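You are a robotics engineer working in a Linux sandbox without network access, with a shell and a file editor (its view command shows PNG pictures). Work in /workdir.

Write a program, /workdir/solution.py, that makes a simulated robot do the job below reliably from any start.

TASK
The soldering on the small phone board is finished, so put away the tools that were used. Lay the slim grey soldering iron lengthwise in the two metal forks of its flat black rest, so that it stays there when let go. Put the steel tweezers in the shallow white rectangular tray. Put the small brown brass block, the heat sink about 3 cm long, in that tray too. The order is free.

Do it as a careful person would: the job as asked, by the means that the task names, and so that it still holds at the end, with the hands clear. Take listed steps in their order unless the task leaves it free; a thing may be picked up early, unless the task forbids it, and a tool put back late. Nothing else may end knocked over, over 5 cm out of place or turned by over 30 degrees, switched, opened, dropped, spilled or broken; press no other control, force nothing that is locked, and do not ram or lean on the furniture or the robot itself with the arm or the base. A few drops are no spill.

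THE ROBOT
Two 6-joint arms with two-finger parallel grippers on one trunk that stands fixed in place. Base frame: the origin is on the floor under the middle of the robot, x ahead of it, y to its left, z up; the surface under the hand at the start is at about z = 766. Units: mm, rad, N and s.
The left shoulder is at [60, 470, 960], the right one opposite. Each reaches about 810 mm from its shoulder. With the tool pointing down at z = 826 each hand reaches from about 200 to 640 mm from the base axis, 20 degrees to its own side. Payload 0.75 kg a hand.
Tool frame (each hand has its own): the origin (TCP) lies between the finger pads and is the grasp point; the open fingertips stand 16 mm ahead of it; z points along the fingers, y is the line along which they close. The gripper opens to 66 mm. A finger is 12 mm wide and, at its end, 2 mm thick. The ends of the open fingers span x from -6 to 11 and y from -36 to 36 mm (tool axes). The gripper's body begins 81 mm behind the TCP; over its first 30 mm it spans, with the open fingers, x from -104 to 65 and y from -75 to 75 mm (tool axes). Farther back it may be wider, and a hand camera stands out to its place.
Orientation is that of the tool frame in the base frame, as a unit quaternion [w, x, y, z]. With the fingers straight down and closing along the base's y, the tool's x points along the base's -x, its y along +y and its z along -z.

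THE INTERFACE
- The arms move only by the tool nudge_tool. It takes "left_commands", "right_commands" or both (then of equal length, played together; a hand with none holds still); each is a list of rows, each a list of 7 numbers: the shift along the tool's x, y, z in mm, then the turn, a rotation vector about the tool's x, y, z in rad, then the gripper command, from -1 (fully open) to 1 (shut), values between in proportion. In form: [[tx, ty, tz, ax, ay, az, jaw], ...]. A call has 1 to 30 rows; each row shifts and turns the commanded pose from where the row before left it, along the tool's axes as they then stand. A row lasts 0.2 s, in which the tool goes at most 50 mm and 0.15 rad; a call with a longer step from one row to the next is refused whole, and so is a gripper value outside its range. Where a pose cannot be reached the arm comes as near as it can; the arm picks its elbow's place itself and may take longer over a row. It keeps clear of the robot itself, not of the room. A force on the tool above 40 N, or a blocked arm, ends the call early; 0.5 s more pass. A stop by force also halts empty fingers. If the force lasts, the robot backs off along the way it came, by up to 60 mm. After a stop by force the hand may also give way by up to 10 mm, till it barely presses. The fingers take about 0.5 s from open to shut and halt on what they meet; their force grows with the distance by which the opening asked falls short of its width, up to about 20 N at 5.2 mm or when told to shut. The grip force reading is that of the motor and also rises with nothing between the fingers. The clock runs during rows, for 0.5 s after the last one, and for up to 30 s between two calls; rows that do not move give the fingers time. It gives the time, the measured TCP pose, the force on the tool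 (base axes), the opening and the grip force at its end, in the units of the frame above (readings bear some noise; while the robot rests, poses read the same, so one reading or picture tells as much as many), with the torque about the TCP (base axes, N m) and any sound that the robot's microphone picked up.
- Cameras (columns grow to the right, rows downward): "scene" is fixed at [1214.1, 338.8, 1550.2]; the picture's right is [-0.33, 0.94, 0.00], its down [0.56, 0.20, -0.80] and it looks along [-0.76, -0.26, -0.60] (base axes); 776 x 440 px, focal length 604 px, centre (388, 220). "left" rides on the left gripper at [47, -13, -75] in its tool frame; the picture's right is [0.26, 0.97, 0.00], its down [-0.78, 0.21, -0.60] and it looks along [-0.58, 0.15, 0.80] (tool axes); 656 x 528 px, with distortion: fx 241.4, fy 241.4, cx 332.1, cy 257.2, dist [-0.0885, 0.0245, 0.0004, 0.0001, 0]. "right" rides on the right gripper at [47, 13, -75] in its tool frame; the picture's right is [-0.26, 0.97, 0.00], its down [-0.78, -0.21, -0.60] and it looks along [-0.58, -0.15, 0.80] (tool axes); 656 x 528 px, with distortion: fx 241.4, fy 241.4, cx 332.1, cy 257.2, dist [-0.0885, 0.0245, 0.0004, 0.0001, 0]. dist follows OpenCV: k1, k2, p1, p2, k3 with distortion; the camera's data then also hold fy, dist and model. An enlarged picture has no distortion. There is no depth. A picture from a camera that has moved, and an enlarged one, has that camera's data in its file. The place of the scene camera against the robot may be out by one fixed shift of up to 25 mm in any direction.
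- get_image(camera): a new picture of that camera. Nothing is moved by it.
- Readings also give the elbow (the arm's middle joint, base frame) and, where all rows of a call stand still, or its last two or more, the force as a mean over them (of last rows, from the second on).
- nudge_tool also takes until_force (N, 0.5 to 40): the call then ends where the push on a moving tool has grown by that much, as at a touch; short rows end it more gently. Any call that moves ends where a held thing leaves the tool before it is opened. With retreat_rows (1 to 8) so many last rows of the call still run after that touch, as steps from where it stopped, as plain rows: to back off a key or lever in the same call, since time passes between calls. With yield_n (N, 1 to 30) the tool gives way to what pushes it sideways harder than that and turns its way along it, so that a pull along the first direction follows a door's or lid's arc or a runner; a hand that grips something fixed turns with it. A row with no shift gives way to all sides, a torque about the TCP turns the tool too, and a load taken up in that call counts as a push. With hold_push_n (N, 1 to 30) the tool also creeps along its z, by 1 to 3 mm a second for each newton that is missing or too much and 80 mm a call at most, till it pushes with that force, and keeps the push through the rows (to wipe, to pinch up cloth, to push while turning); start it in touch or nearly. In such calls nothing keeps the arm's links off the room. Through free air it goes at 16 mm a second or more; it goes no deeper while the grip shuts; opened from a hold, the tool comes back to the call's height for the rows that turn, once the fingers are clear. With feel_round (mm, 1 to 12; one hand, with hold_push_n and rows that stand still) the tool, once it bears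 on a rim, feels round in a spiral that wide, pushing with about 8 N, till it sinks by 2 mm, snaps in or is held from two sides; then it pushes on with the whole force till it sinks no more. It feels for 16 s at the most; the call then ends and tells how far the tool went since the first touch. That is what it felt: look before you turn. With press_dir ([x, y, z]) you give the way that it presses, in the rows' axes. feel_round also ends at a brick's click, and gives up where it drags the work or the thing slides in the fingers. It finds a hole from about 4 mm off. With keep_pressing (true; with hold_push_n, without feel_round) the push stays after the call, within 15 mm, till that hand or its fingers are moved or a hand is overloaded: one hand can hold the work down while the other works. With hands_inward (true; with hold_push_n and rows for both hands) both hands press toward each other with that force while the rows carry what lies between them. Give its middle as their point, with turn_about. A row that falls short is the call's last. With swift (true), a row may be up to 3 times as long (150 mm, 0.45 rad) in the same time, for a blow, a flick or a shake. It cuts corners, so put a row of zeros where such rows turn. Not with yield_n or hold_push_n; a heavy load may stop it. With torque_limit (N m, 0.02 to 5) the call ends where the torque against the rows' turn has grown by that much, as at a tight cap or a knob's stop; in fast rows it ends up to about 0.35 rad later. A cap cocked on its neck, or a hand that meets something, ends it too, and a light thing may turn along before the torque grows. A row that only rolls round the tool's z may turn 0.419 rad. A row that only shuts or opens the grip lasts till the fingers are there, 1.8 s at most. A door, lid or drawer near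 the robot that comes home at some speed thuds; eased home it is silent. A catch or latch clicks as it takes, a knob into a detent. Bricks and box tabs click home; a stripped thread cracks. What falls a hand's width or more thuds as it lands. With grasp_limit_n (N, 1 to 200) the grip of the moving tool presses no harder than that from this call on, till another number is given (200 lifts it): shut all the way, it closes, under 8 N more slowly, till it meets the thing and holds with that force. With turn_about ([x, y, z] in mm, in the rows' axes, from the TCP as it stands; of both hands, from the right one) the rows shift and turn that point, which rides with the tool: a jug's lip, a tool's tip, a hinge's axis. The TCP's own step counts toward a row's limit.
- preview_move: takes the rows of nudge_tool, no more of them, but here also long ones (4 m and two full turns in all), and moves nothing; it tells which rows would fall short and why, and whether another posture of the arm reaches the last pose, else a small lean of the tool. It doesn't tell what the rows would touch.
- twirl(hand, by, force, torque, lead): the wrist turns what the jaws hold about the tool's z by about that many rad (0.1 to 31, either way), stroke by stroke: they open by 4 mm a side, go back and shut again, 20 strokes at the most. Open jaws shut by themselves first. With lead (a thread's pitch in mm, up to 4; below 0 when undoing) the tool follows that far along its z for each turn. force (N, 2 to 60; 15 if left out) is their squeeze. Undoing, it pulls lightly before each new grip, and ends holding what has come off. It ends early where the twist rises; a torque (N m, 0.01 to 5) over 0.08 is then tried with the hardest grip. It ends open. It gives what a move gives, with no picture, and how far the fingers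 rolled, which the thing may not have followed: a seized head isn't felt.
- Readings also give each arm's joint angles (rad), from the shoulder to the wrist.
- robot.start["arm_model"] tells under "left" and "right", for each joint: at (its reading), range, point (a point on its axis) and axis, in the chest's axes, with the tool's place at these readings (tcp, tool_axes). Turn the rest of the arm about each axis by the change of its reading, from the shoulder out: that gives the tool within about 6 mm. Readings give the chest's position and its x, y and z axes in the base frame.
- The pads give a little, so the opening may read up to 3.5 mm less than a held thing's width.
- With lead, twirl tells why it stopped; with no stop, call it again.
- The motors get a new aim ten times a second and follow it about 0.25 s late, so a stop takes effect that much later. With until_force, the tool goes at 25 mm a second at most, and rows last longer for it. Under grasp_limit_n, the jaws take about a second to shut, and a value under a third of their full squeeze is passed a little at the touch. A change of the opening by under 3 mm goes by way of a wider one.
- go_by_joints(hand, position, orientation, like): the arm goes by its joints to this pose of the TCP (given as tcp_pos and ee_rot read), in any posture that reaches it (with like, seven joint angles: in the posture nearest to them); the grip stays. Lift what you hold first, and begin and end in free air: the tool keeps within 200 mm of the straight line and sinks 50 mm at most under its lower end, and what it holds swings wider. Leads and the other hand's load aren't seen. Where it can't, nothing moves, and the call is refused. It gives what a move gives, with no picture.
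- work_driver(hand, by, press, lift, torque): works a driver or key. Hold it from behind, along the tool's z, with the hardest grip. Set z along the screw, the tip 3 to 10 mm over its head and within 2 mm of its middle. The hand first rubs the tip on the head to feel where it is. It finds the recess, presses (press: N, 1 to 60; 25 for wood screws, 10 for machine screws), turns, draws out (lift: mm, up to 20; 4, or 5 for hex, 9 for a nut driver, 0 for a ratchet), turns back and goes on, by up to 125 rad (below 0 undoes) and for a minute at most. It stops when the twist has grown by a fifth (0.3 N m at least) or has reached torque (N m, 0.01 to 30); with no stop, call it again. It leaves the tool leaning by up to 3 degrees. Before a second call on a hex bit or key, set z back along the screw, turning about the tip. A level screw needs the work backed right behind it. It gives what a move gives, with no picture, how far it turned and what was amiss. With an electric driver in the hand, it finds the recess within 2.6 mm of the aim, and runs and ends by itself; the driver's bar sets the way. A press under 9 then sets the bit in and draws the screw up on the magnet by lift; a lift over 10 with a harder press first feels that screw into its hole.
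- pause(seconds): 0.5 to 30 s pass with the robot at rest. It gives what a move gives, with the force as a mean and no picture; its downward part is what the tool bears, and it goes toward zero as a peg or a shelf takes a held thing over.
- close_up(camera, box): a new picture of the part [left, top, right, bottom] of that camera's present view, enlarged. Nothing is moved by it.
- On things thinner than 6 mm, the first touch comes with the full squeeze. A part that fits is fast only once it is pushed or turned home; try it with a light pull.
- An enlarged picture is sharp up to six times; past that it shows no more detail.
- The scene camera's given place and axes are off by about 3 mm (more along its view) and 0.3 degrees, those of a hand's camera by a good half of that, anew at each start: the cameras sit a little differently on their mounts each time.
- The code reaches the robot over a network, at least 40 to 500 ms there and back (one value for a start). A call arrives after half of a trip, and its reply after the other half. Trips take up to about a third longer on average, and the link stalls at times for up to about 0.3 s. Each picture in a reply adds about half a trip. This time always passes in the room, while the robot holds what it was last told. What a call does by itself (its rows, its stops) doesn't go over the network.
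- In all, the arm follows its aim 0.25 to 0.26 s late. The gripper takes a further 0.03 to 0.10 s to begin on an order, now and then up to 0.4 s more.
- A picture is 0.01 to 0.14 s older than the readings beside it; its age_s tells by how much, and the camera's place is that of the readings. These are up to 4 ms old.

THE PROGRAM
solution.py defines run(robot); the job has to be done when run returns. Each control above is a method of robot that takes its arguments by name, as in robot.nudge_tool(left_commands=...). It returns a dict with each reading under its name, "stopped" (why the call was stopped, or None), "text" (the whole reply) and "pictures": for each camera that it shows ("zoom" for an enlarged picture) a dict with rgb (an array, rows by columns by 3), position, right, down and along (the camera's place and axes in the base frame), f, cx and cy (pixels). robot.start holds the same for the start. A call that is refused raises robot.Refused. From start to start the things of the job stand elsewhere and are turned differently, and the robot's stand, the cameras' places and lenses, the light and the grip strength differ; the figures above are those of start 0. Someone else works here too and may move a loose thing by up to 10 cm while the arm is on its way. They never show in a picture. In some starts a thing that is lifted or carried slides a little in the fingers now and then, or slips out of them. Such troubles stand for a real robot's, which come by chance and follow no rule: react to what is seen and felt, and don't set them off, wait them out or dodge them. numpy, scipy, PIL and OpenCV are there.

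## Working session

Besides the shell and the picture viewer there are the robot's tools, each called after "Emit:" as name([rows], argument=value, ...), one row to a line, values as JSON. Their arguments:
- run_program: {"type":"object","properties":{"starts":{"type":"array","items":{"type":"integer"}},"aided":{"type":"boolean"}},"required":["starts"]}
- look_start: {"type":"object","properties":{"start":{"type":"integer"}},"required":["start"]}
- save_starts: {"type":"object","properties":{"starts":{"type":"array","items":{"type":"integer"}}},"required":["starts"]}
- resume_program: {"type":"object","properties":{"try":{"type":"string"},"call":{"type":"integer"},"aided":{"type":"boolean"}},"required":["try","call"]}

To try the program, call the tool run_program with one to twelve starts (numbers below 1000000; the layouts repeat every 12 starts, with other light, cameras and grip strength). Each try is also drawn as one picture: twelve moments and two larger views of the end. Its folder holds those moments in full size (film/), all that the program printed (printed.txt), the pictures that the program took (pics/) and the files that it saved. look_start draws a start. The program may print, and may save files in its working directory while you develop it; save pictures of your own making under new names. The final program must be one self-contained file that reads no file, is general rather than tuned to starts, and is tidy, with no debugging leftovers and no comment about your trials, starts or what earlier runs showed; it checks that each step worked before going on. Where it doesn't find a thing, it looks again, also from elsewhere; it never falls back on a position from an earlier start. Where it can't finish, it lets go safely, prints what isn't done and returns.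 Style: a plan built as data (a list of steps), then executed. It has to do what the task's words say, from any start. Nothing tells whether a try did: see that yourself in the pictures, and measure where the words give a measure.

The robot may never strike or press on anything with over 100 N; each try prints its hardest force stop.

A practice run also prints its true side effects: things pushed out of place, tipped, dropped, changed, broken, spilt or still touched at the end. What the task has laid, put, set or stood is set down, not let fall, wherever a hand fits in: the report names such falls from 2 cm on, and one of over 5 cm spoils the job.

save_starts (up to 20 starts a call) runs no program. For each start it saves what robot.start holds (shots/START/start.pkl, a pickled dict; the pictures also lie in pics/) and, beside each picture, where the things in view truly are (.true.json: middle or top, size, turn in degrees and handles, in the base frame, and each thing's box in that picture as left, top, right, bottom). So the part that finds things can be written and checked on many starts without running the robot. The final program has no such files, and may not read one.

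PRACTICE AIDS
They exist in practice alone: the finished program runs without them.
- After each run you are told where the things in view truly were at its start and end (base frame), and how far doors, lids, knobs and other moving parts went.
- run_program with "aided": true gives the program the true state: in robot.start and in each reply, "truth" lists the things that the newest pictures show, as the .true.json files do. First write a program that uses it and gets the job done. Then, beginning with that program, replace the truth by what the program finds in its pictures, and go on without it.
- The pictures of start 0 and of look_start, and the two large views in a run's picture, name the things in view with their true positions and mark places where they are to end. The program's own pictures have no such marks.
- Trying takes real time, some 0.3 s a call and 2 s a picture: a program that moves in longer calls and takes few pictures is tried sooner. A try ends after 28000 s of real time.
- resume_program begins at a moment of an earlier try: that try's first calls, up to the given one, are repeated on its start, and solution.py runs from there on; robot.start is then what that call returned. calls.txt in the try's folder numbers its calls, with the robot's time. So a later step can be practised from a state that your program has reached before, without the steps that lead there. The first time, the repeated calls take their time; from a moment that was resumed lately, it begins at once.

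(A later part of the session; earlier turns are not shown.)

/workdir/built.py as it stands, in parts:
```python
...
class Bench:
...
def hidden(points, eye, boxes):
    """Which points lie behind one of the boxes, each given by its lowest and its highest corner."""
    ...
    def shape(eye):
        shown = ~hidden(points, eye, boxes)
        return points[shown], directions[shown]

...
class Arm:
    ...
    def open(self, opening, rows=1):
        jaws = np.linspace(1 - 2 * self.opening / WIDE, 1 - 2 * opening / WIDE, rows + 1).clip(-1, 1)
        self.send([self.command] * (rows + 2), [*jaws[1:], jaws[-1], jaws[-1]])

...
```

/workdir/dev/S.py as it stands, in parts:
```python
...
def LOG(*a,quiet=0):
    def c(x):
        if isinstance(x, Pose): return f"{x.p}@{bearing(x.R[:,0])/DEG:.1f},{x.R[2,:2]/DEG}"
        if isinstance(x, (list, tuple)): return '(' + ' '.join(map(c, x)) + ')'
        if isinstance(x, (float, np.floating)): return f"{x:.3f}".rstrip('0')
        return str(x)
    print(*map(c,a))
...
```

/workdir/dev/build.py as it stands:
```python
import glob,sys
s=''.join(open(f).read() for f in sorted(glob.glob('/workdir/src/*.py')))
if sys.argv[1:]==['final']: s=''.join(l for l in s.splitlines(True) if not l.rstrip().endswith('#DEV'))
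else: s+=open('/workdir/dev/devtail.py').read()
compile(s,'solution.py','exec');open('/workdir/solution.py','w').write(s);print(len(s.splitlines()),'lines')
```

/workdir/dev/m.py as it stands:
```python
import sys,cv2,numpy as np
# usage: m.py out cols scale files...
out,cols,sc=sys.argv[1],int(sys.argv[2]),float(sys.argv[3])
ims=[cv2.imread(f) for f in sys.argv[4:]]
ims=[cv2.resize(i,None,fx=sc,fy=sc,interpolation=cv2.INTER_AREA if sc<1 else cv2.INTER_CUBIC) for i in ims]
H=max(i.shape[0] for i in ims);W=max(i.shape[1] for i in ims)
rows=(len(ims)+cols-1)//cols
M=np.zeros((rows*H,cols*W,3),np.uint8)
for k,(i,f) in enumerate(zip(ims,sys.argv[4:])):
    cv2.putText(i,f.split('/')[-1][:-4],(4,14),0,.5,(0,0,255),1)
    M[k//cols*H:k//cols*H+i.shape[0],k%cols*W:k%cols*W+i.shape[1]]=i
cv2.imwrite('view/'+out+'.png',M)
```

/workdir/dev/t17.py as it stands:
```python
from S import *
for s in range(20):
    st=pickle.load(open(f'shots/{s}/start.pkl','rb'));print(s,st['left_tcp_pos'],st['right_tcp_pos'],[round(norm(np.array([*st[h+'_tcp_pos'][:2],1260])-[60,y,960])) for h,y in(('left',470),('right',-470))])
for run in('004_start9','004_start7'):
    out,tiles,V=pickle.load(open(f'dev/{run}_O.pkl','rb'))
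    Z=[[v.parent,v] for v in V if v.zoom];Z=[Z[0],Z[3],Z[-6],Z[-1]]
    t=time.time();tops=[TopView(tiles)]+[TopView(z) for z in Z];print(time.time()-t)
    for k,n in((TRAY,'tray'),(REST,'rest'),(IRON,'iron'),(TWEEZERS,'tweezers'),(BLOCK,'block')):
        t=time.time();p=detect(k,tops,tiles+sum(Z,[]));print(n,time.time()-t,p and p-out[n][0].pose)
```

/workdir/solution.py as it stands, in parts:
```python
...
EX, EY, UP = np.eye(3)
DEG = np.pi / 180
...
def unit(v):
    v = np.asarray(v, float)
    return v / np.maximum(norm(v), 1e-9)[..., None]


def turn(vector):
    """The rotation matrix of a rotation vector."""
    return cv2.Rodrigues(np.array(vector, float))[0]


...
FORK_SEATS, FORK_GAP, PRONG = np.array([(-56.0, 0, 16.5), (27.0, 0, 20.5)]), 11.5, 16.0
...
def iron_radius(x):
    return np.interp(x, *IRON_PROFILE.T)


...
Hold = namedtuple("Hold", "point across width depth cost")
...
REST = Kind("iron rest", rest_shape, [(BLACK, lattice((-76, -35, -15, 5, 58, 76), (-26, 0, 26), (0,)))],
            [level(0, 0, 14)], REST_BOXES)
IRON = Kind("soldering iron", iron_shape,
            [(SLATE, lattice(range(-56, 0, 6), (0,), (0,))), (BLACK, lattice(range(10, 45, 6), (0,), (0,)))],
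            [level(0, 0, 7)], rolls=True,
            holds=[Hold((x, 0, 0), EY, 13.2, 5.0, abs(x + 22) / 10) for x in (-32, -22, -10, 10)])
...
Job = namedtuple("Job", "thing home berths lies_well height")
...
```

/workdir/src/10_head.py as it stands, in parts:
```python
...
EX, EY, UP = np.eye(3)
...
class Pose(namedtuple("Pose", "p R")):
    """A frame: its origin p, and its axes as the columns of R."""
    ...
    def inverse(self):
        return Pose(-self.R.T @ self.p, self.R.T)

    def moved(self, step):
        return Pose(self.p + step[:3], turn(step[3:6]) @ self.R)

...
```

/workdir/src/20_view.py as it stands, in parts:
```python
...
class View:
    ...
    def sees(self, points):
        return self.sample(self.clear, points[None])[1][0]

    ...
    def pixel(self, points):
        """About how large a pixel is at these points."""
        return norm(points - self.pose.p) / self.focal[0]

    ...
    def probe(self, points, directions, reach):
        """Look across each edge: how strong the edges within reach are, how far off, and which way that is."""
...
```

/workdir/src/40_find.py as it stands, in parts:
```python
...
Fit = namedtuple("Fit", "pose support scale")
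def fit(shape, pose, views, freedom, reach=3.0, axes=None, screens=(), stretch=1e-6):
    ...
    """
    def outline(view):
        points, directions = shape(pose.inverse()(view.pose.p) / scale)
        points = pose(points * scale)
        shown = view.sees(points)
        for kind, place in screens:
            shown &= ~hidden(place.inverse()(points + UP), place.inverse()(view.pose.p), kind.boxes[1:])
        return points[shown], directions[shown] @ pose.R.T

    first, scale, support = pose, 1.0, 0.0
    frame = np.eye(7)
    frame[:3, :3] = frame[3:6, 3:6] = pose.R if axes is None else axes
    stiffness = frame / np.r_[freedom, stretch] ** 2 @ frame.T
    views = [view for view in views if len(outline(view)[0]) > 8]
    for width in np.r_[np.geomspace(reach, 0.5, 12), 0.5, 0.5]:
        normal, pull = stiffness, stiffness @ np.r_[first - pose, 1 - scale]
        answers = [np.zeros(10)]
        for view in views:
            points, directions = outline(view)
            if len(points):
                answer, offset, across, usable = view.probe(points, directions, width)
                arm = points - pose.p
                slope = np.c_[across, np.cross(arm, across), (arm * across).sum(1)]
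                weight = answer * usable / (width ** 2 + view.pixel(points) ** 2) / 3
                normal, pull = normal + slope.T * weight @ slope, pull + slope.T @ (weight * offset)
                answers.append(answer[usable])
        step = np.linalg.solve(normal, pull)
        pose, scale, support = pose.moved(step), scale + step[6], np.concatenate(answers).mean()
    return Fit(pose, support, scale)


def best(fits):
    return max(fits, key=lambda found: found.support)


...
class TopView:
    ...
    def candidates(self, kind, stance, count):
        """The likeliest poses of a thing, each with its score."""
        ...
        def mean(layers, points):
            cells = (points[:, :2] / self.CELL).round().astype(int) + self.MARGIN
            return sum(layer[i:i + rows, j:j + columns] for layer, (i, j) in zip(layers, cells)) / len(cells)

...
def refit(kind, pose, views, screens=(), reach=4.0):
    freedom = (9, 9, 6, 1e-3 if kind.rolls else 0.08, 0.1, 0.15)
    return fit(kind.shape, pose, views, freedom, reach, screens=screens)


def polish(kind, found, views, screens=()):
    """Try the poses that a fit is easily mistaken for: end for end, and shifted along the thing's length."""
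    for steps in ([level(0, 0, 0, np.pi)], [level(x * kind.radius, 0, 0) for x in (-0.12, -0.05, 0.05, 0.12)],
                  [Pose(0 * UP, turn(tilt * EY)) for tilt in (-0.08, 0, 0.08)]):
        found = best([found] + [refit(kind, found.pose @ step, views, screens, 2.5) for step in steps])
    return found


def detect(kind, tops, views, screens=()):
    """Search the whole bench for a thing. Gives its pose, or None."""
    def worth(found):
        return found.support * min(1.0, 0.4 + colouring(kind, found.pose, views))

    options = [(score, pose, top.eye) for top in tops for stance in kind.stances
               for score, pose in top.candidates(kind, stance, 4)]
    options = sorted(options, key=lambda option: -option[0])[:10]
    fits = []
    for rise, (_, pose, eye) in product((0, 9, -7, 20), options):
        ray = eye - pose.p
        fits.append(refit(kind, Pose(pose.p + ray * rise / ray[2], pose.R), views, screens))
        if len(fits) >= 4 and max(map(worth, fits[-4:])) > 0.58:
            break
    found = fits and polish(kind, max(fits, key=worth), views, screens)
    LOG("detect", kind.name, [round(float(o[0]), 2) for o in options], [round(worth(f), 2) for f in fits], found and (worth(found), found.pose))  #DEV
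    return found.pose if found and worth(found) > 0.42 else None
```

```bash
cd /workdir && wc -l src/* && python3 - <<'E'
s=open('/workdir/src/40_find.py').read()
a=s.index("    def outline(view):");b=s.index("def best(")
s=s[:a]+'''    def outline(view):
        points, directions = shape(pose.inverse()(view.pose.p))
        shown = view.sees(pose(points))
        for kind, place in screens:
            shown &= ~hidden(place.inverse()(pose(points) + UP), place.inverse()(view.pose.p), kind.boxes[1:])
        return view, points[shown], directions[shown]

    first, scale, support = pose, 1.0, 0.0
    frame = np.eye(7)
    frame[:3, :3] = frame[3:6, 3:6] = pose.R if axes is None else axes
    stiffness = frame / np.r_[freedom, stretch] ** 2 @ frame.T
    for turn_number, width in enumerate(np.r_[np.geomspace(reach, 0.5, 12), 0.5, 0.5]):
        if turn_number % 7 == 0:
            outlines = sorted((found for found in map(outline, views) if len(found[1]) > 8),
                              key=lambda found: found[0].pixel(pose.p) / len(found[1]))[:6]
        normal, pull = stiffness, stiffness @ np.r_[first - pose, 1 - scale]
        answers = [np.zeros(10)]
        for view, points, directions in outlines:
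            points = pose(points * scale)
            answer, offset, across, usable = view.probe(points, directions @ pose.R.T, width)
            arm = points - pose.p
            slope = np.c_[across, np.cross(arm, across), (arm * across).sum(1)]
            weight = answer * usable / (width ** 2 + view.pixel(points) ** 2) / 3
            normal, pull = normal + slope.T * weight @ slope, pull + slope.T @ (weight * offset)
            answers.append(answer[usable])
        step = np.linalg.solve(normal, pull)
        pose, scale, support = pose.moved(step), scale + step[6], np.concatenate(answers).mean()
    return Fit(pose, support, scale)


'''+s[b:]
a=s.index("    options = [(score, pose, top.eye)")
s=s[:a]+'''    for stance in kind.stances:
        options = [(score, pose, top.eye) for top in tops for score, pose in top.candidates(kind, stance, 4)]
        options = sorted(options, key=lambda option: -option[0])[:10]
        fits = []
        for rise, (_, pose, eye) in product((0, 9, -7, 20), options):
            ray = eye - pose.p
            fits.append(refit(kind, Pose(pose.p + ray * rise / ray[2], pose.R), views, screens))
            if len(fits) >= 4 and max(map(worth, fits[-4:])) > 0.55:
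                break
        found = fits and polish(kind, max(fits, key=worth), views, screens)
        LOG("detect", kind.name, [round(float(o[0]), 2) for o in options], [round(worth(f), 2) for f in fits][:10], found and (worth(found), found.pose))  #DEV
        if found and worth(found) > 0.42:
            return found.pose
    return None


'''
open('/workdir/src/40_find.py','w').write(s)
E
python3 dev/t17.py | tail -20 | cut -c1-220; python3 dev/build.py
```

```text
   93 src/10_head.py
  231 src/20_view.py
  196 src/30_shapes.py
  133 src/40_find.py
  190 src/50_arm.py
   98 src/55_plan.py
  296 src/60_work.py
 1237 total
tray 5.713724613189697 [ 0.57 -1.23  1.26 -0.02 -0.1  -3.14]
detect iron rest (0.59 0.53 0.5 0.47 0.45 0.44 0.44 0.41 0.39 0.39) (0.62 0.62 0.44 0.48) (0.62 [450.76 -45.61 787.14]@-29.7,[4.54 3.56])
rest 7.092223167419434 [-0.37 -0.68  8.57  0.    0.04  0.  ]
detect soldering iron (0.7 0.68 0.63 0.59 0.59 0.58 0.52 0.48 0.46 0.45) (0.74 0.74 0.74 0.74) (0.737 [351.81 -21.67 775.98]@64.9,[ 3.56 -0.03])
iron 4.88360071182251 [-0.04 -0.02 -0.02  0.    0.   -0.  ]
detect tweezers (0.75 0.74 0.72 0.72 0.68 0.68 0.67 0.67 0.66 0.66) (0.31 0.3 0.77 0.77) (0.777 [397.43 164.18 774.26]@-97.6,[-0.32 -0.11])
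tweezers 3.5112829208374023 [-0.06 -0.05  0.07 -0.    0.   -0.  ]
detect heat sink (0.88 0.81 0.76 0.57 0.52 0.49 0.48 0.44 0.43 0.43) (0.7 0.69 0.55 0.3) (0.696 [596.48 125.9  774.54]@-91.9,[-3.61  1.75])
block 1.319709062576294 [ 0.27  0.03  4.81  0.04 -0.03 -0.01]
1.5484380722045898
detect tray (0.71 0.7 0.68 0.63 0.61 0.58 0.51 0.46 0.44 0.43) (0.64 0.5 0.67 0.36) (0.715 [445.46 223.01 768.46]@-90.0,[ 1.85 -1.23])
tray 6.100619554519653 [ 0.38 -1.38  0.85 -0.03 -0.1  -3.14]
detect iron rest (0.73 0.62 0.58 0.56 0.5 0.5 0.48 0.47 0.47 0.46) (0.54 0.46 0.53 0.53 0.41 0.37 0.23 0.32 0.33 0.41) (0.551 [443.44 -60.54 785.04]@-30.7,[3.54 3.37])
rest 19.73073720932007 [-1.84 -0.57  6.71 -0.01  0.04 -0.01]
detect soldering iron (0.7 0.66 0.62 0.62 0.61 0.56 0.53 0.47 0.46 0.45) (0.6 0.61 0.61 0.6) (0.612 [345.72 -37.07 775.88]@65.4,[ 3.04 -0.04])
iron 4.87936806678772 [-0.34  0.1  -0.41 -0.01  0.    0.01]
detect tweezers (0.73 0.73 0.72 0.71 0.69 0.68 0.67 0.66 0.66 0.65) (0.25 0.68 0.41 0.2) (0.693 [389.85 150.17 774.13]@-97.6,[-0.33  1.88])
tweezers 3.6862106323242188 [-0.35  0.15 -0.46 -0.   -0.03  0.  ]
detect heat sink (1. 0.86 0.85 0.66 0.6 0.53 0.48 0.47 0.47 0.46) (0.74 0.55 0.06 0.38) (0.738 [527.21 140.78 773.36]@-96.1,[0.72 0.97])
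block 1.3603017330169678 [-0.18  0.28  4.1  -0.02 -0.01  0.  ]
1293 lines
```

Emit:
run_program(starts=[0], aided=true)

```text
start 0: the program ran to its end; ended at 377 s after 168 calls; force stops 0; side effects: iron doesn't lie flat; picture: runs/005_start0/film.png
truly, at the start (base frame, mm): soldering iron middle [362.0, -36.0, 776.0], turned -27.0 degrees; iron rest top [446.0, -51.0, 803.0], turned 150.0 degrees; steel tweezers middle [411.0, 149.0, 775.0], turned 173.0 degrees; parts tray top [460.0, 220.0, 770.0], turned -92.0 degrees; brass heat sink middle [596.0, 89.0, 774.0], turned -32.0 degrees; iron rest middle [457.0, -57.0, 801.0], turned -119.0 degrees; dirty usb cable middle [454.0, -117.0, 771.0]; round opening pick middle [445.0, -150.0, 770.0], turned -90.0 degrees; red backing film middle [465.0, -140.0, 770.0], turned -90.0 degrees; sim holder middle [400.0, 74.0, 772.0], turned -83.0 degrees; shield can middle [424.0, 66.0, 772.0], turned -83.0 degrees; brown usb-c plug middle [495.0, -168.0, 769.0], turned -76.0 degrees; black usb-c plug middle [411.0, -238.0, 763.0], turned -86.0 degrees; cable tag middle [395.0, -245.0, 762.0], turned -90.0 degrees; glue cap middle [334.0, -259.0, 767.0], turned -93.0 degrees; glue tube middle [392.0, -262.0, 775.0], turned -93.0 degrees
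truly, at the end (base frame, mm): soldering iron middle [451.0, -55.0, 811.0], turned -121.0 degrees; iron rest top [446.0, -51.0, 803.0], turned 150.0 degrees; steel tweezers middle [459.0, 225.0, 775.0], turned -150.0 degrees; parts tray top [460.0, 220.0, 770.0], turned -92.0 degrees; brass heat sink middle [474.0, 251.0, 774.0], turned 17.0 degrees; hot air wand middle [382.0, 381.0, 902.0], turned -96.0 degrees; red test plug middle [380.0, 332.0, 811.0], turned -99.0 degrees; black test plug middle [371.0, 342.0, 805.0], turned -99.0 degrees; glue cap middle [334.0, -259.0, 767.0], turned -93.0 degrees; glue tube middle [392.0, -262.0, 775.0], turned -93.0 degrees; meter range dial middle [424.0, 343.0, 802.0], turned to -0.0 degrees (shut -120.0, open 120.0); gold usb-c plug middle [388.0, -297.0, 763.0], turned -96.0 degrees; black usb-c plug middle [411.0, -238.0, 763.0], turned -86.0 degrees; meter max button middle [458.0, 312.0, 802.0], slid to -0.0 (shut 0.0, open 2.0); charging port board middle [392.0, -318.0, 760.0], turned -90.0 degrees; tweezer leaf middle [451.0, 221.0, 775.0], turned to -0.0 degrees (shut 0.0, open 10.0)
truly, parts that move: tweezer leaf turns from 0 (shut) to 10 (open) degrees: -0 at the start, -0 to 10.5 on the way, -0 at the end; iron temperature knob turns from -120 (shut) to 120 (open) degrees: 0 at the start, 0 to 0 on the way, 0 at the end; meter range dial turns from -120 (shut) to 120 (open) degrees: -0 at the start, -0 to -0 on the way, -0 at the end; meter max button slides from 0 (shut) to 2 (open) mm: -0 at the start, -0 to -0 on the way, -0 at the end; uv torch button slides from 0 (shut) to 2 (open) mm: -0 at the start, -0 to -0 on the way, -0 at the end
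```

View /workdir/runs/005_start0/film.png

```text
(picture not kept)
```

```bash
cd /workdir && cat runs/005_start0/printed.txt; grep -v -e stroke -e STEP -e TRUTH runs/005_start0/log.txt | sed 's/  */ /g' | cut -c1-190
```

```text
20 35s mount left [-1.87 0.55 2.98] 0.892
20 35s mount right [ 0.59 -1.64 -0.33] 0.805
20 35s detect tray (0.65 0.61 0.54 0.46 0.46 0.45 0.44 0.43 0.43 0.43) (0.49 0.55 0.28 0.29) (0.608 [445.87 217.53 768.26]@89.8,[-2.03 0.44])
20 35s scale 1.029
20 35s survey left [378.8 140.5 946. ] ([-16.21 -12.05 -0.07 -0.67 -3.15 0.41] [0.89 0.72 0.74])
20 35s survey left [500.3 128.8 939. ] ([-17.1 -14.27 2.92 -0.58 -3.16 0.23] [1.17 0.87 0.7 ])
20 35s survey right [358.1 -71.2 948.2] ([-15.46 -7.31 -0.08 -0.03 0.87 -4.73] [0.71 0.95 0.44])
20 35s survey right [440. -69.9 940.4] ([-15.31 -9.09 -1.41 0.96 0.87 -4.69] [0.6 0.62 0.3 ])
20 35s detect iron rest (0.56 0.49 0.49 0.47 0.46 0.44 0.43 0.43 0.43 0.37) (0.64 0.25 0.65 0.25) (0.647 [445.31 -63.77 785.95]@-30.2,[5.23 4.06])
20 35s detect soldering iron (0.71 0.64 0.55 0.54 0.51 0.51 0.39 0.37 0.37 0.36) (0.7 0.69 0.42 0.48) (0.696 [348.46 -40.54 775.79]@64.9,[3.35 0.02])
20 35s detect tray (0.71 0.67 0.66 0.66 0.61 0.53 0.52 0.47 0.45 0.45) (0.31 0.74 0.52 0.71) (0.741 [446.67 213.47 767.3 ]@-90.3,[2.28 0.49])
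20 35s detect tweezers (0.73 0.72 0.72 0.7 0.69 0.68 0.67 0.66 0.66 0.66) (0.37 0.67 0.67 0.33) (0.684 [392.51 138.07 773.59]@-98.1,[-0.27 0.83])
20 35s detect heat sink (0.95 0.95 0.53 0.51 0.5 0.5 0.46 0.41 0.41 0.4) (0.72 0.73 0.29 0.27) (0.725 [583.23 82.21 774.34]@-20.9,[1.34 4.39])
20 35s grasp right ((-22 0 0) [0. 1. 0.] 13.2 5. 0.) 0.883 [340.68 -57.17 785.5 ] yaw 65 z [-0. -0. -1.] span 513 q [ 0.96 0.97 1.12 -0.01 1.04 -0.25]
25 76s locate right [354.5 -49.9 824.5] ([ 0.56 -0.83 -0.28 -0.2 0.22 -0.23] [1.29 0.7 1.29])
26 76s confirm soldering iron 0.75 [ 0.28 -0.17 0.23 0.31 -0.13 -0.19] [348.74 -40.71 776.02]
30 84s locate right [355.3 -48.6 803.5] ([ 0.37 0.24 0.3 -0.01 0.26 -0.09] [1.37 0.78 1.71])
31 84s confirm soldering iron 0.73 [ 0.02 0.07 -0.02 0.03 -0.01 -0.04] [348.76 -40.64 776. ]
34 90s locate right [355.3 -48.2 790. ] ([ 0.22 0.11 0.23 -0.07 0.13 -0.17] [1.71 1.04 2.46])
35 90s confirm soldering iron 0.71 [ 0.01 -0.02 0.05 -0.06 0.03 -0. ] [348.77 -40.66 776.05]
38 97s at grasp [ 0.07 -1.07 -0.65 -0. 0. -0. ]
39 100s closed 12.5
42 106s locate right [355. -49. 797.6] ([ 0.43 0.37 0.51 -0.2 0.45 -0.19] [3.07 4.65 3.56])
43 106s inspect soldering iron (0.79 0.79 0.79 0.79 0.49 0.45) [ 0.11 -0.63 -0.25 -0. -0.24 0.27] [349.77 -40.72 788.16] opening 12.5
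43 106s berth 0.896 [-0.96 0. 25.83] 0. [423.61 -55. 818.61] yaw -28 z [ 0.17 0.14 -0.97] span 525 q [ 0.86 0.95 1.05 -0.06 0.91 1.3 ]
48 125s locate right [438.1 -44.6 852.2] ([-0.2 -0.05 -0.06 0.09 0.01 -0.11] [1.06 0.91 0.41])
49 125s inspect soldering iron (0.81 0.81 0.81 0.81 0.4 0.38) [-0.13 0.58 0.37 0. 0.64 -0.73] [442.2 -62. 843.83] opening 12.5
49 125s confirm iron rest 0.66 [ 0.08 -0.15 0.2 -0.13 0.03 -0.23] [445.39 -63.91 786.15]
52 132s locate right [437.8 -45.8 840.4] ([ 0.09 -0.05 0.11 0.14 -0.04 0.02] [1.13 1.03 0.44])
53 132s inspect soldering iron (0.81 0.82 0.81 0.81 0.37 0.37) [-0.1 0.22 0.09 -0. -0.03 -0.12] [442.14 -63.62 832.31] opening 12.5
53 132s confirm iron rest 0.63 [-0.16 -0.05 -0.16 -0.04 0.04 -0.04] [445.23 -63.96 786. ]
57 141s locate right [436.8 -44.2 824.7] ([ 0.23 -0.15 -0.11 -0.01 -0.04 0.01] [1.07 1.09 0.41])
58 141s inspect soldering iron (0.8 0.8 0.8 0.8 0.47 0.43) [-0.05 0.04 -0.02 0. -0.16 0.13] [441.46 -62.28 816.54] opening 12.5
58 141s confirm iron rest 0.59 [-0.33 -0.15 -0.34 0.03 0.07 -0.09] [444.91 -64.11 785.66]
60 147s at berth [-0.31 1.22 1.45 0. -0. 0. ]
63 154s locate right [436.4 -49.4 860.1] ([ 0.35 0. -0.13 0.04 0.01 0.02] [0.95 0.86 0.41])
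64 154s confirm iron rest 0.6 [ 0.12 0.02 0.19 -0.01 -0.04 0.06] [445.03 -64.09 785.85]
64 154s confirm soldering iron 0.81 [-3.84 1.38 -0.87 -1.14 -0.47 5.08] [437.04 -61.35 811.81]
64 154s check True [-4.91 0.12 0.83 -0.07 -0.56 5.12]
67 164s grasp left ((0 0 0) [0. 1. 0.] 11. 3. 0.) 8.133 [392. 134.5 786.59] yaw -98 z [ 0. -0. -1.] span 483 q [-0.74 0.88 1.3 -0.03 1.01 0.99]
72 180s locate left [407.2 148.4 824.9] ([-0.42 0.13 -0.11 0.05 -0.05 -0.01] [0.95 0.59 0.83])
73 180s confirm tweezers 0.79 [0.09 1.93 0.34 0.04 0.1 0.54] [392.6 139.99 773.93]
77 188s locate left [408.5 149.3 804.1] ([-0.49 0.12 -0.16 -0.09 -0.05 0.07] [1.14 0.58 0.96])
78 188s confirm tweezers 0.74 [ 0.07 0.14 0.1 -0.02 0.04 -0.01] [392.67 140.13 774.03]
83 198s locate left [408.2 148.9 791.4] ([-0. -0.03 -0.06 0.04 0.04 0.09] [1.4 0.56 0.94])
84 198s confirm tweezers 0.73 [ 0.06 2.12 -0.11 -0.03 -0.06 -0.17] [392.73 142.25 773.92]
87 206s at grasp [-0.71 0.48 -0.7 0. 0. -0. ]
88 210s closed 1.2
91 215s locate left [407.1 153.3 798.2] ([ 0.07 -0. -0.19 -0.71 -0.15 0.01] [1.53 2.06 1.14])
92 215s inspect tweezers (0.67 0.67 0.67 0.67 0.39 0.67) [ 0.34 0.43 -0.27 0.1 0.31 -0.54] [392.09 144.09 785.59] opening 1.2
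92 215s berth 8.074 [-2.37 -4.2 7. ] 29.476 [443.76 213.49 786.36] yaw -61 z [-0. -0.06 -1. ] span 472 q [-0.52 0.85 1.35 -0.09 0.96 0.61]
95 227s locate left [457.9 223.1 812.9] ([ 0.15 -0.38 -0.64 -0.26 0.1 -0.12] [1.96 0.87 1.29])
96 227s inspect tweezers (0.74 0.74 0.7 0.43 0.44 0.74) [ 0.17 -0.48 0.59 0.08 1.31 1.07] [440.93 214.4 799.55] opening 1.2
96 227s confirm tray 0.73 [-0.2 -0.05 -0.23 -0.15 -0.08 -0.01] [446.47 213.42 767.07]
100 235s locate left [458.8 224.8 801.5] ([ 0.57 0.43 -0.03 -0.07 -0.05 0.07] [3.1 0.86 1.61])
101 235s inspect tweezers (0.69 0.69 0.67 0.69 0.4 0.69) [ 0.03 -0.16 0.55 0.1 0.55 0.4 ] [442.17 215.85 787.7 ] opening 1.2
101 235s confirm tray 0.74 [-0.2 0.17 0.11 0.22 0.24 -0.05] [446.27 213.59 767.18]
105 243s locate left [458.2 224.9 792.2] ([ 0.92 -0.47 0.31 0.21 0.25 -0.46] [3.45 1. 1.87])
106 243s inspect tweezers (0.7 0.71 0.64 0.5 0.43 0.71) [ 0.23 -0.05 -0.5 0.08 0.1 0. ] [441.46 215.93 778.84] opening 1.2
106 243s confirm tray 0.75 [ 0.39 -0.08 0.22 -0.02 -0.01 -0.02] [446.66 213.52 767.41]
107 247s at berth [-0.14 -0.21 0.17 0. 0. -0. ]
110 254s locate left [459.2 225.1 826.9] ([-0.87 0.4 -0.97 -0.32 -0.14 0.28] [2.09 1.27 1.78])
111 254s confirm tray 0.75 [ 1.01 -1. -0.13 -0.15 -0.14 -0.11] [447.66 212.52 767.27]
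111 254s confirm tweezers 0.81 [-0.06 -0.27 -0.14 0.75 -0.95 0.59] [442.23 215.71 774.32]
111 254s check True [-0.47 -1.19 0.21 0.66 0.96 0.61]
114 264s grasp left ((0 0 0) [0. 1. 0.] 17.5 3. 0.) 13.552 [580.3 83.33 789.44] yaw -21 z [ 0.47 -0.18 -0.87] span 566 q [-0.64 1.21 0.73 0.19 0.76 -0.39]
119 276s locate left [597.7 98.7 822.9] ([-0.63 -0.6 -0.19 0.15 0.07 -0.08] [1.08 0.84 0.82])
120 276s confirm heat sink 0.68 [ 0.19 0.14 0.04 0.05 -0.06 -0.29] [583.42 82.35 774.38]
126 288s locate left [599.3 99.6 800.5] ([ 0.51 -0.56 -0.14 0.1 0.76 -0.31] [1.78 0.96 1.23])
127 288s confirm heat sink 0.66 [-0.2 0.1 -0.29 -0.01 0.13 0.29] [583.22 82.45 774.09]
133 300s locate left [598.8 100.3 788.6] ([ 0.25 0.1 -0.29 0.03 1.05 -0.36] [2.04 1.07 1.48])
134 300s confirm heat sink 0.68 [-0.02 -0.17 0.01 0.06 0.12 -0.48] [583.21 82.29 774.1 ]
137 307s at grasp [ 0.42 0.2 -0.23 -0. -0. 0. ]
138 310s closed 16.4
140 313s locate left [598.9 101.5 798. ] ([ 0.37 -0.07 -0.09 0.02 0.61 -0.16] [1.82 0.85 1.21])
141 313s inspect heat sink (0.65 0.56 0.21 0.63 0.61 0.65) [-0.99 -0.57 0.01 0.07 0.78 3.53] [583.86 83.74 788.58] opening 16.4
141 313s berth 6.736 [-32.29 13.15 7.2 ] 119.787 [456.83 245.48 787.5 ] yaw 33 z [ 0.47 0.15 -0.87] span 408 q [-0.64 0.75 1.66 0.78 0.62 -1.89]
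146 329s locate left [472.2 264.1 820.6] ([ 0.45 -0.2 0.32 -0.04 -0.2 0.17] [2.08 2.72 1.8 ])
147 329s inspect heat sink (0.56 0.52 0.3 0.31 0.58 0.57) [-0.47 0.23 -0.63 -0.05 -5.72 -1.58] [459.71 245.77 809.05] opening 16.4
147 329s confirm tray 0.71 [ 0.41 0.13 0.11 -0.06 -0. -0.16] [448.08 212.65 767.39]
153 342s locate left [474.6 262.3 799. ] ([-0.27 -0.19 0.22 0.25 -0. 0.08] [3.57 3.63 2.84])
154 342s inspect heat sink (0.58 0.56 0.33 0.58 0.55 0.58) [0.22 0.04 0.22 0.07 2.97 0.53] [461.41 244.08 786.89] opening 16.4
154 342s confirm tray 0.75 [-0.03 0.04 0.29 0.11 0.04 0.17] [448.05 212.69 767.67]
158 351s locate left [474.2 263.3 789.5] None
159 351s inspect heat sink (0.51 0.45 0.4 0.45 0.51 0.51) [ 0.44 -0.1 0.22 0.02 3.32 -0.75] [460.84 244.27 776.77] opening 16.4
159 351s confirm tray 0.74 [-0.02 0.01 -0.07 0.03 0.05 -0.04] [448.03 212.7 767.61]
161 359s at berth [ 0.45 -0.91 0.38 0. -0. -0.01]
164 366s locate left [474.5 262.9 826.4] ([-0.75 -0.38 -0.06 -0.01 -0.18 0.18] [1.99 2.66 1.8 ])
165 366s confirm tray 0.76 [-0.9 1.26 -0.01 -0.08 0.09 -0.13] [447.13 213.97 767.6 ]
165 366s confirm heat sink 0.69 [-0.87 1.22 -0.73 0.08 -0.18 -0.21] [460.97 245.46 773.24]
165 366s check True [ 0.92 0.41 -0.32 0.26 0.28 -0.51]
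168 377s END real 571.299 cpu 75.845
```

```bash
cd /workdir && grep "TRUTH sold" runs/005_start0/log.txt; ls runs/005_start0/pics | tr '\n' ' ' | cut -c1-1500; ls runs/005_start0/film; python3 dev/m.py a 2 1 runs/005_start0/pics/057_right.png runs/005_start0/pics/058_*.png runs/005_start0/pics/063_right.png runs/005_start0/pics/064_*.png; sed -n 55,66p runs/005_start0/calls.txt | cut -c1-200
```

```text
1 3s     TRUTH soldering iron (362. -36. 776. -27.)
39 100s     TRUTH soldering iron (363. -36. 776. -26.)
40 103s     TRUTH soldering iron (361. -39. 780. -26.)
41 106s     TRUTH soldering iron (363. -36. 788. -27.)
44 110s     TRUTH soldering iron (364. -36. 841. -27.)
45 117s     TRUTH soldering iron (422. -45. 845. -81.)
46 123s     TRUTH soldering iron (454. -57. 839. -121.)
47 125s     TRUTH soldering iron (456. -55. 843. -121.)
50 130s     TRUTH soldering iron (457. -57. 832. -123.)
51 132s     TRUTH soldering iron (456. -57. 832. -123.)
54 137s     TRUTH soldering iron (454. -58. 816. -123.)
55 139s     TRUTH soldering iron (454. -58. 814. -123.)
56 141s     TRUTH soldering iron (455. -56. 816. -123.)
59 145s     TRUTH soldering iron (454. -56. 812. -123.)
61 150s     TRUTH soldering iron (451. -55. 811. -121.)
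000_left.json 000_left.png 000_right.json 000_right.png 000_scene.json 000_scene.png 004_zoom.json 004_zoom.png 005_zoom.json 005_zoom.png 006_zoom.json 006_zoom.png 007_zoom.json 007_zoom.png 010_left.json 010_left.png 011_zoom.json 011_zoom.png 013_left.json 013_left.png 014_zoom.json 014_zoom.png 019_right.json 019_right.png 020_zoom.json 020_zoom.png 022_right.json 022_right.png 023_zoom.json 023_zoom.png 032_right.json 032_right.png 033_zoom.json 033_zoom.png 038_right.json 038_right.png 039_zoom.json 039_zoom.png 043_right.json 043_right.png 044_zoom.json 044_zoom.png 054_right.json 054_right.png 055_zoom.json 055_zoom.png 062_right.json 062_right.png 063_zoom.json 063_zoom.png 066_right.json 066_right.png 068_zoom.json 068_zoom.png 073_right.json 073_right.png 074_zoom.json 074_zoom.png 080_right.json 080_right.png 081_zoom.json 081_zoom.png 091_left.json 091_left.png 092_zoom.json 092_zoom.png 097_left.json 097_left.png 098_zoom.json 098_zoom.png 104_left.json 104_left.png 105_zoom.json 105_zoom.png 113_left.json 113_left.png 114_zoom.json 114_zoom.png 118_left.json 118_left.png 119_zoom.json 119_zoom.png 124_left.json 124_left.png 125_zoom.json 125_zoom.png 129_left.json 129_left.png 130_zoom.json 130_zoom.png 135_left.json 135_left.png 136_zoom.json 136_zoom.png 146_left.json 146_left.png 147_zoom.json 147_zoom.png 153_left.json 153_left.png 154_zoom.json 154_zoom.png 161_left.json 161_left.png 162_zoom.json 162_zoom.png 169_left.json 169_left.png 170_zoom.json 170_
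00_0s.png
01_17s.png
02_70s.png
03_88s.png
04_106s.png
05_132s.png
06_160s.png
07_197s.png
08_233s.png
09_276s.png
10_327s.png
11_377s.png
55 138.6 s nudge_tool
56 140.7 s nudge_tool
57 141.1 s get_image
58 142.1 s close_up
59 145.2 s nudge_tool
60 147.3 s nudge_tool
61 150.4 s nudge_tool
62 153.9 s nudge_tool
63 154.3 s get_image
64 155.2 s close_up
65 160.4 s nudge_tool
66 162.4 s nudge_tool[ WARN:0@0.014] global loadsave.cpp:275 findDecoder imread_('runs/005_start0/pics/057_right.png'): can't open/read file: check file path/integrity
[ WARN:0@0.014] global loadsave.cpp:275 findDecoder imread_('runs/005_start0/pics/058_*.png'): can't open/read file: check file path/integrity
[ WARN:0@0.014] global loadsave.cpp:275 findDecoder imread_('runs/005_start0/pics/063_right.png'): can't open/read file: check file path/integrity
[ WARN:0@0.014] global loadsave.cpp:275 findDecoder imread_('runs/005_start0/pics/064_*.png'): can't open/read file: check file path/integrity
Traceback (most recent call last):
  File "/workdir/dev/m.py", line 5, in <module>
    ims=[cv2.resize(i,None,fx=sc,fy=sc,interpolation=cv2.INTER_AREA if sc<1 else cv2.INTER_CUBIC) for i in ims]
         ~~~~~~~~~~^^^^^^^^^^^^^^^^^^^^^^^^^^^^^^^^^^^^^^^^^^^^^^^^^^^^^^^^^^^^^^^^^^^^^^^^^^^^^^
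cv2.error: OpenCV(4.12.0) /io/opencv/modules/imgproc/src/resize.cpp:4208: error: (-215:Assertion failed) !ssize.empty() in function 'resize'
```

View /workdir/view/a.png

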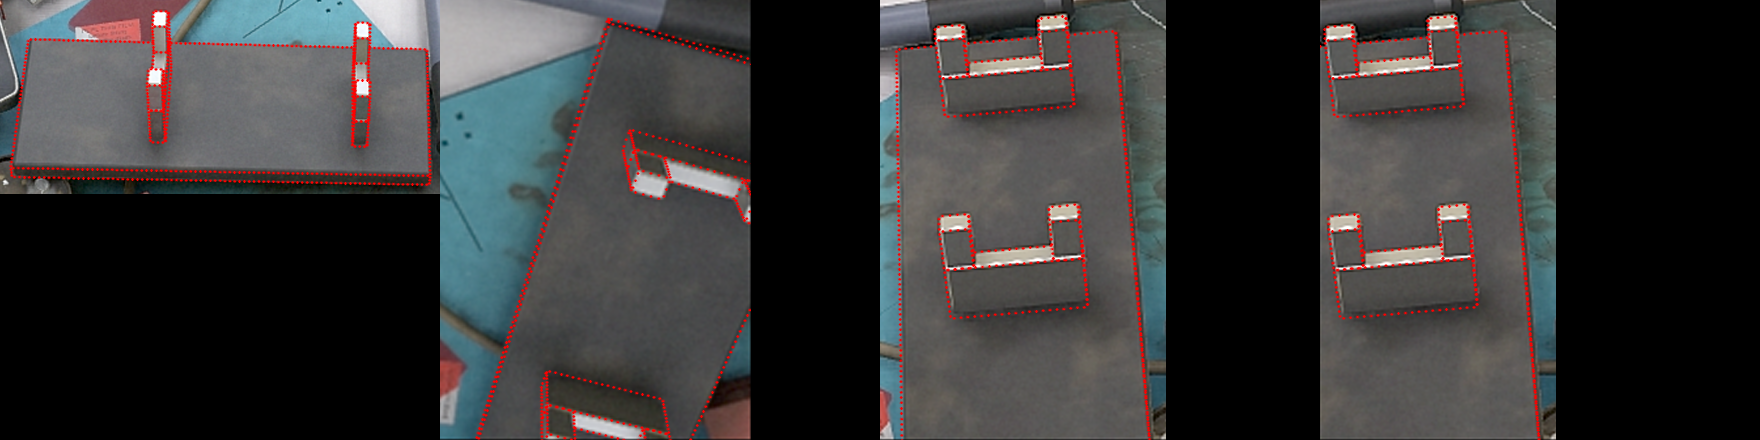

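```bash
cd /workdir && P=runs/005_start0/pics; python3 dev/m.py a 2 1 $P/073_right.png $P/074_zoom.png $P/080_right.png $P/081_zoom.png
```

```text
(no output)
```

View /workdir/view/a.png

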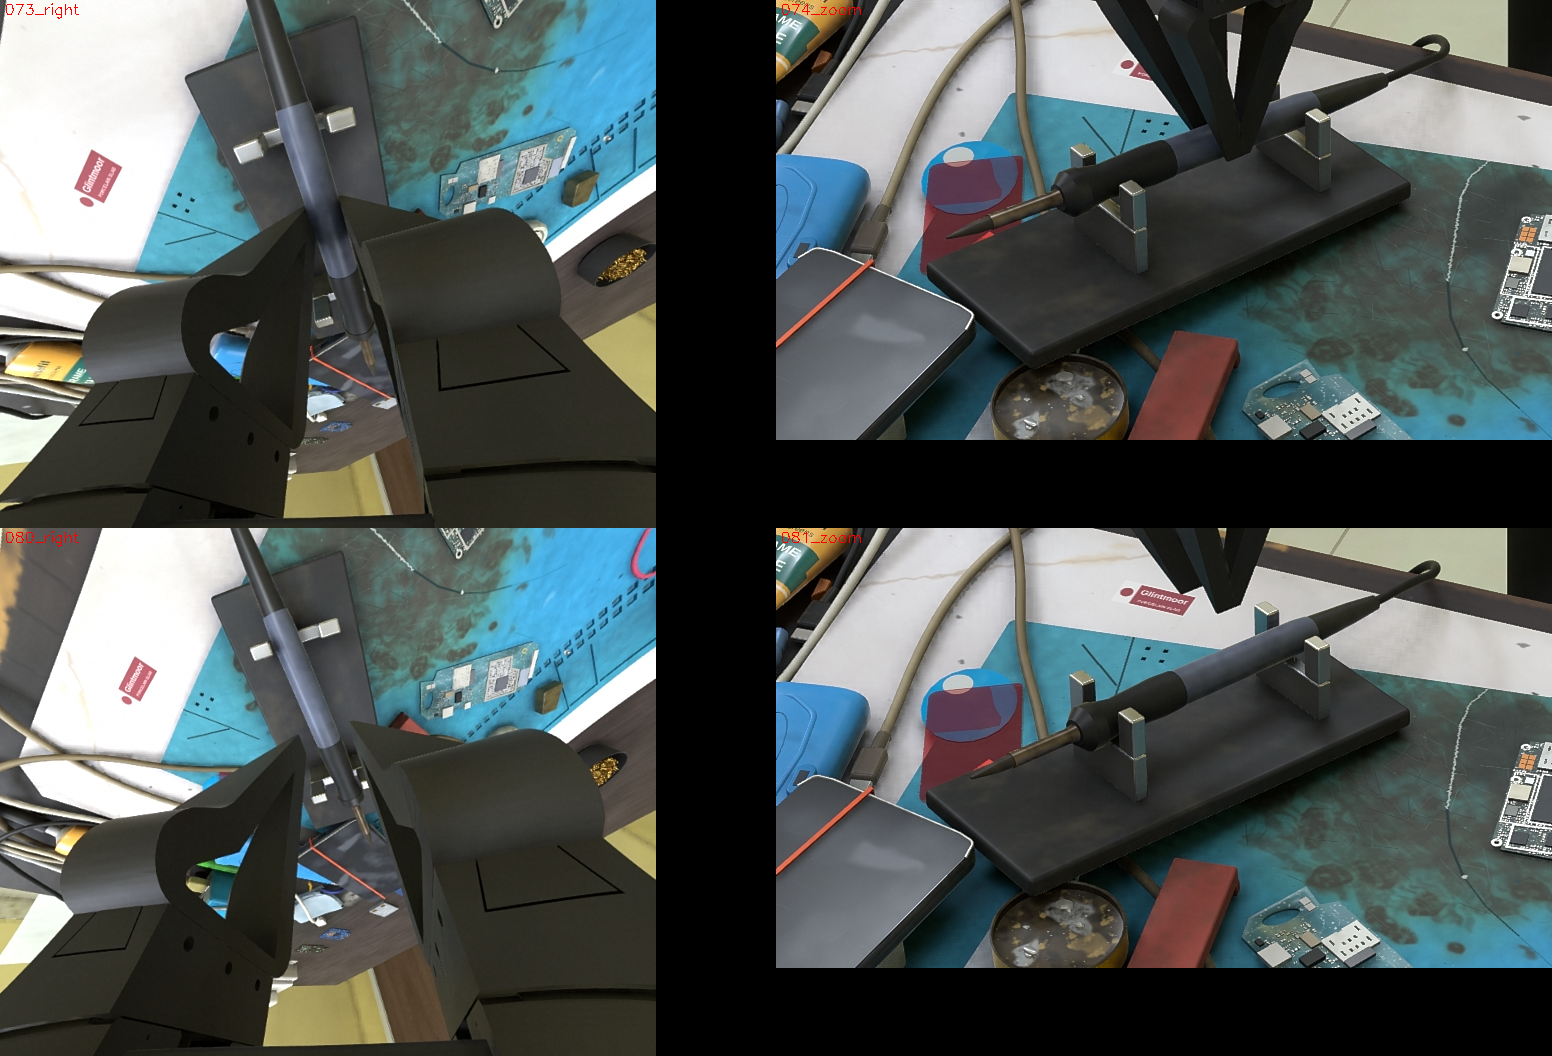

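```bash
cd /workdir && python3 dev/build.py && cat >> solution.py <<'E'

_run2 = run
def run(robot):
    global seat_in_forks, JOBS
    key = round(robot.start['left_tcp_pos'][0])
    waist, roll, hx = {367: (55., 0, 5), 396: (28., 12, -22), 397: (28., 12, -22), 313: (28., -12, -22), 350: (55., -12, 5)}[key]
    def seat():
        length = 83
        low, high = FORK_SEATS + np.outer(iron_radius([waist - length, waist]), UP)
        axes = turn(-np.arcsin(unit(high - low)[2]) * EY)
        return Pose(high - waist * axes[:, 0], axes)
    IRON.holds = [Hold((hx, 0, 0), EY, 13.6, 5.0, 0)]
    JOBS = [Job(IRON, REST, lambda *a: [(0., seat() @ Pose(0 * UP, turn(roll * DEG * EX)))], lies_in_forks, 74)]
    LOG('variant', waist, roll, hx)
    _run2(robot)
E
```

```text
1293 lines
```

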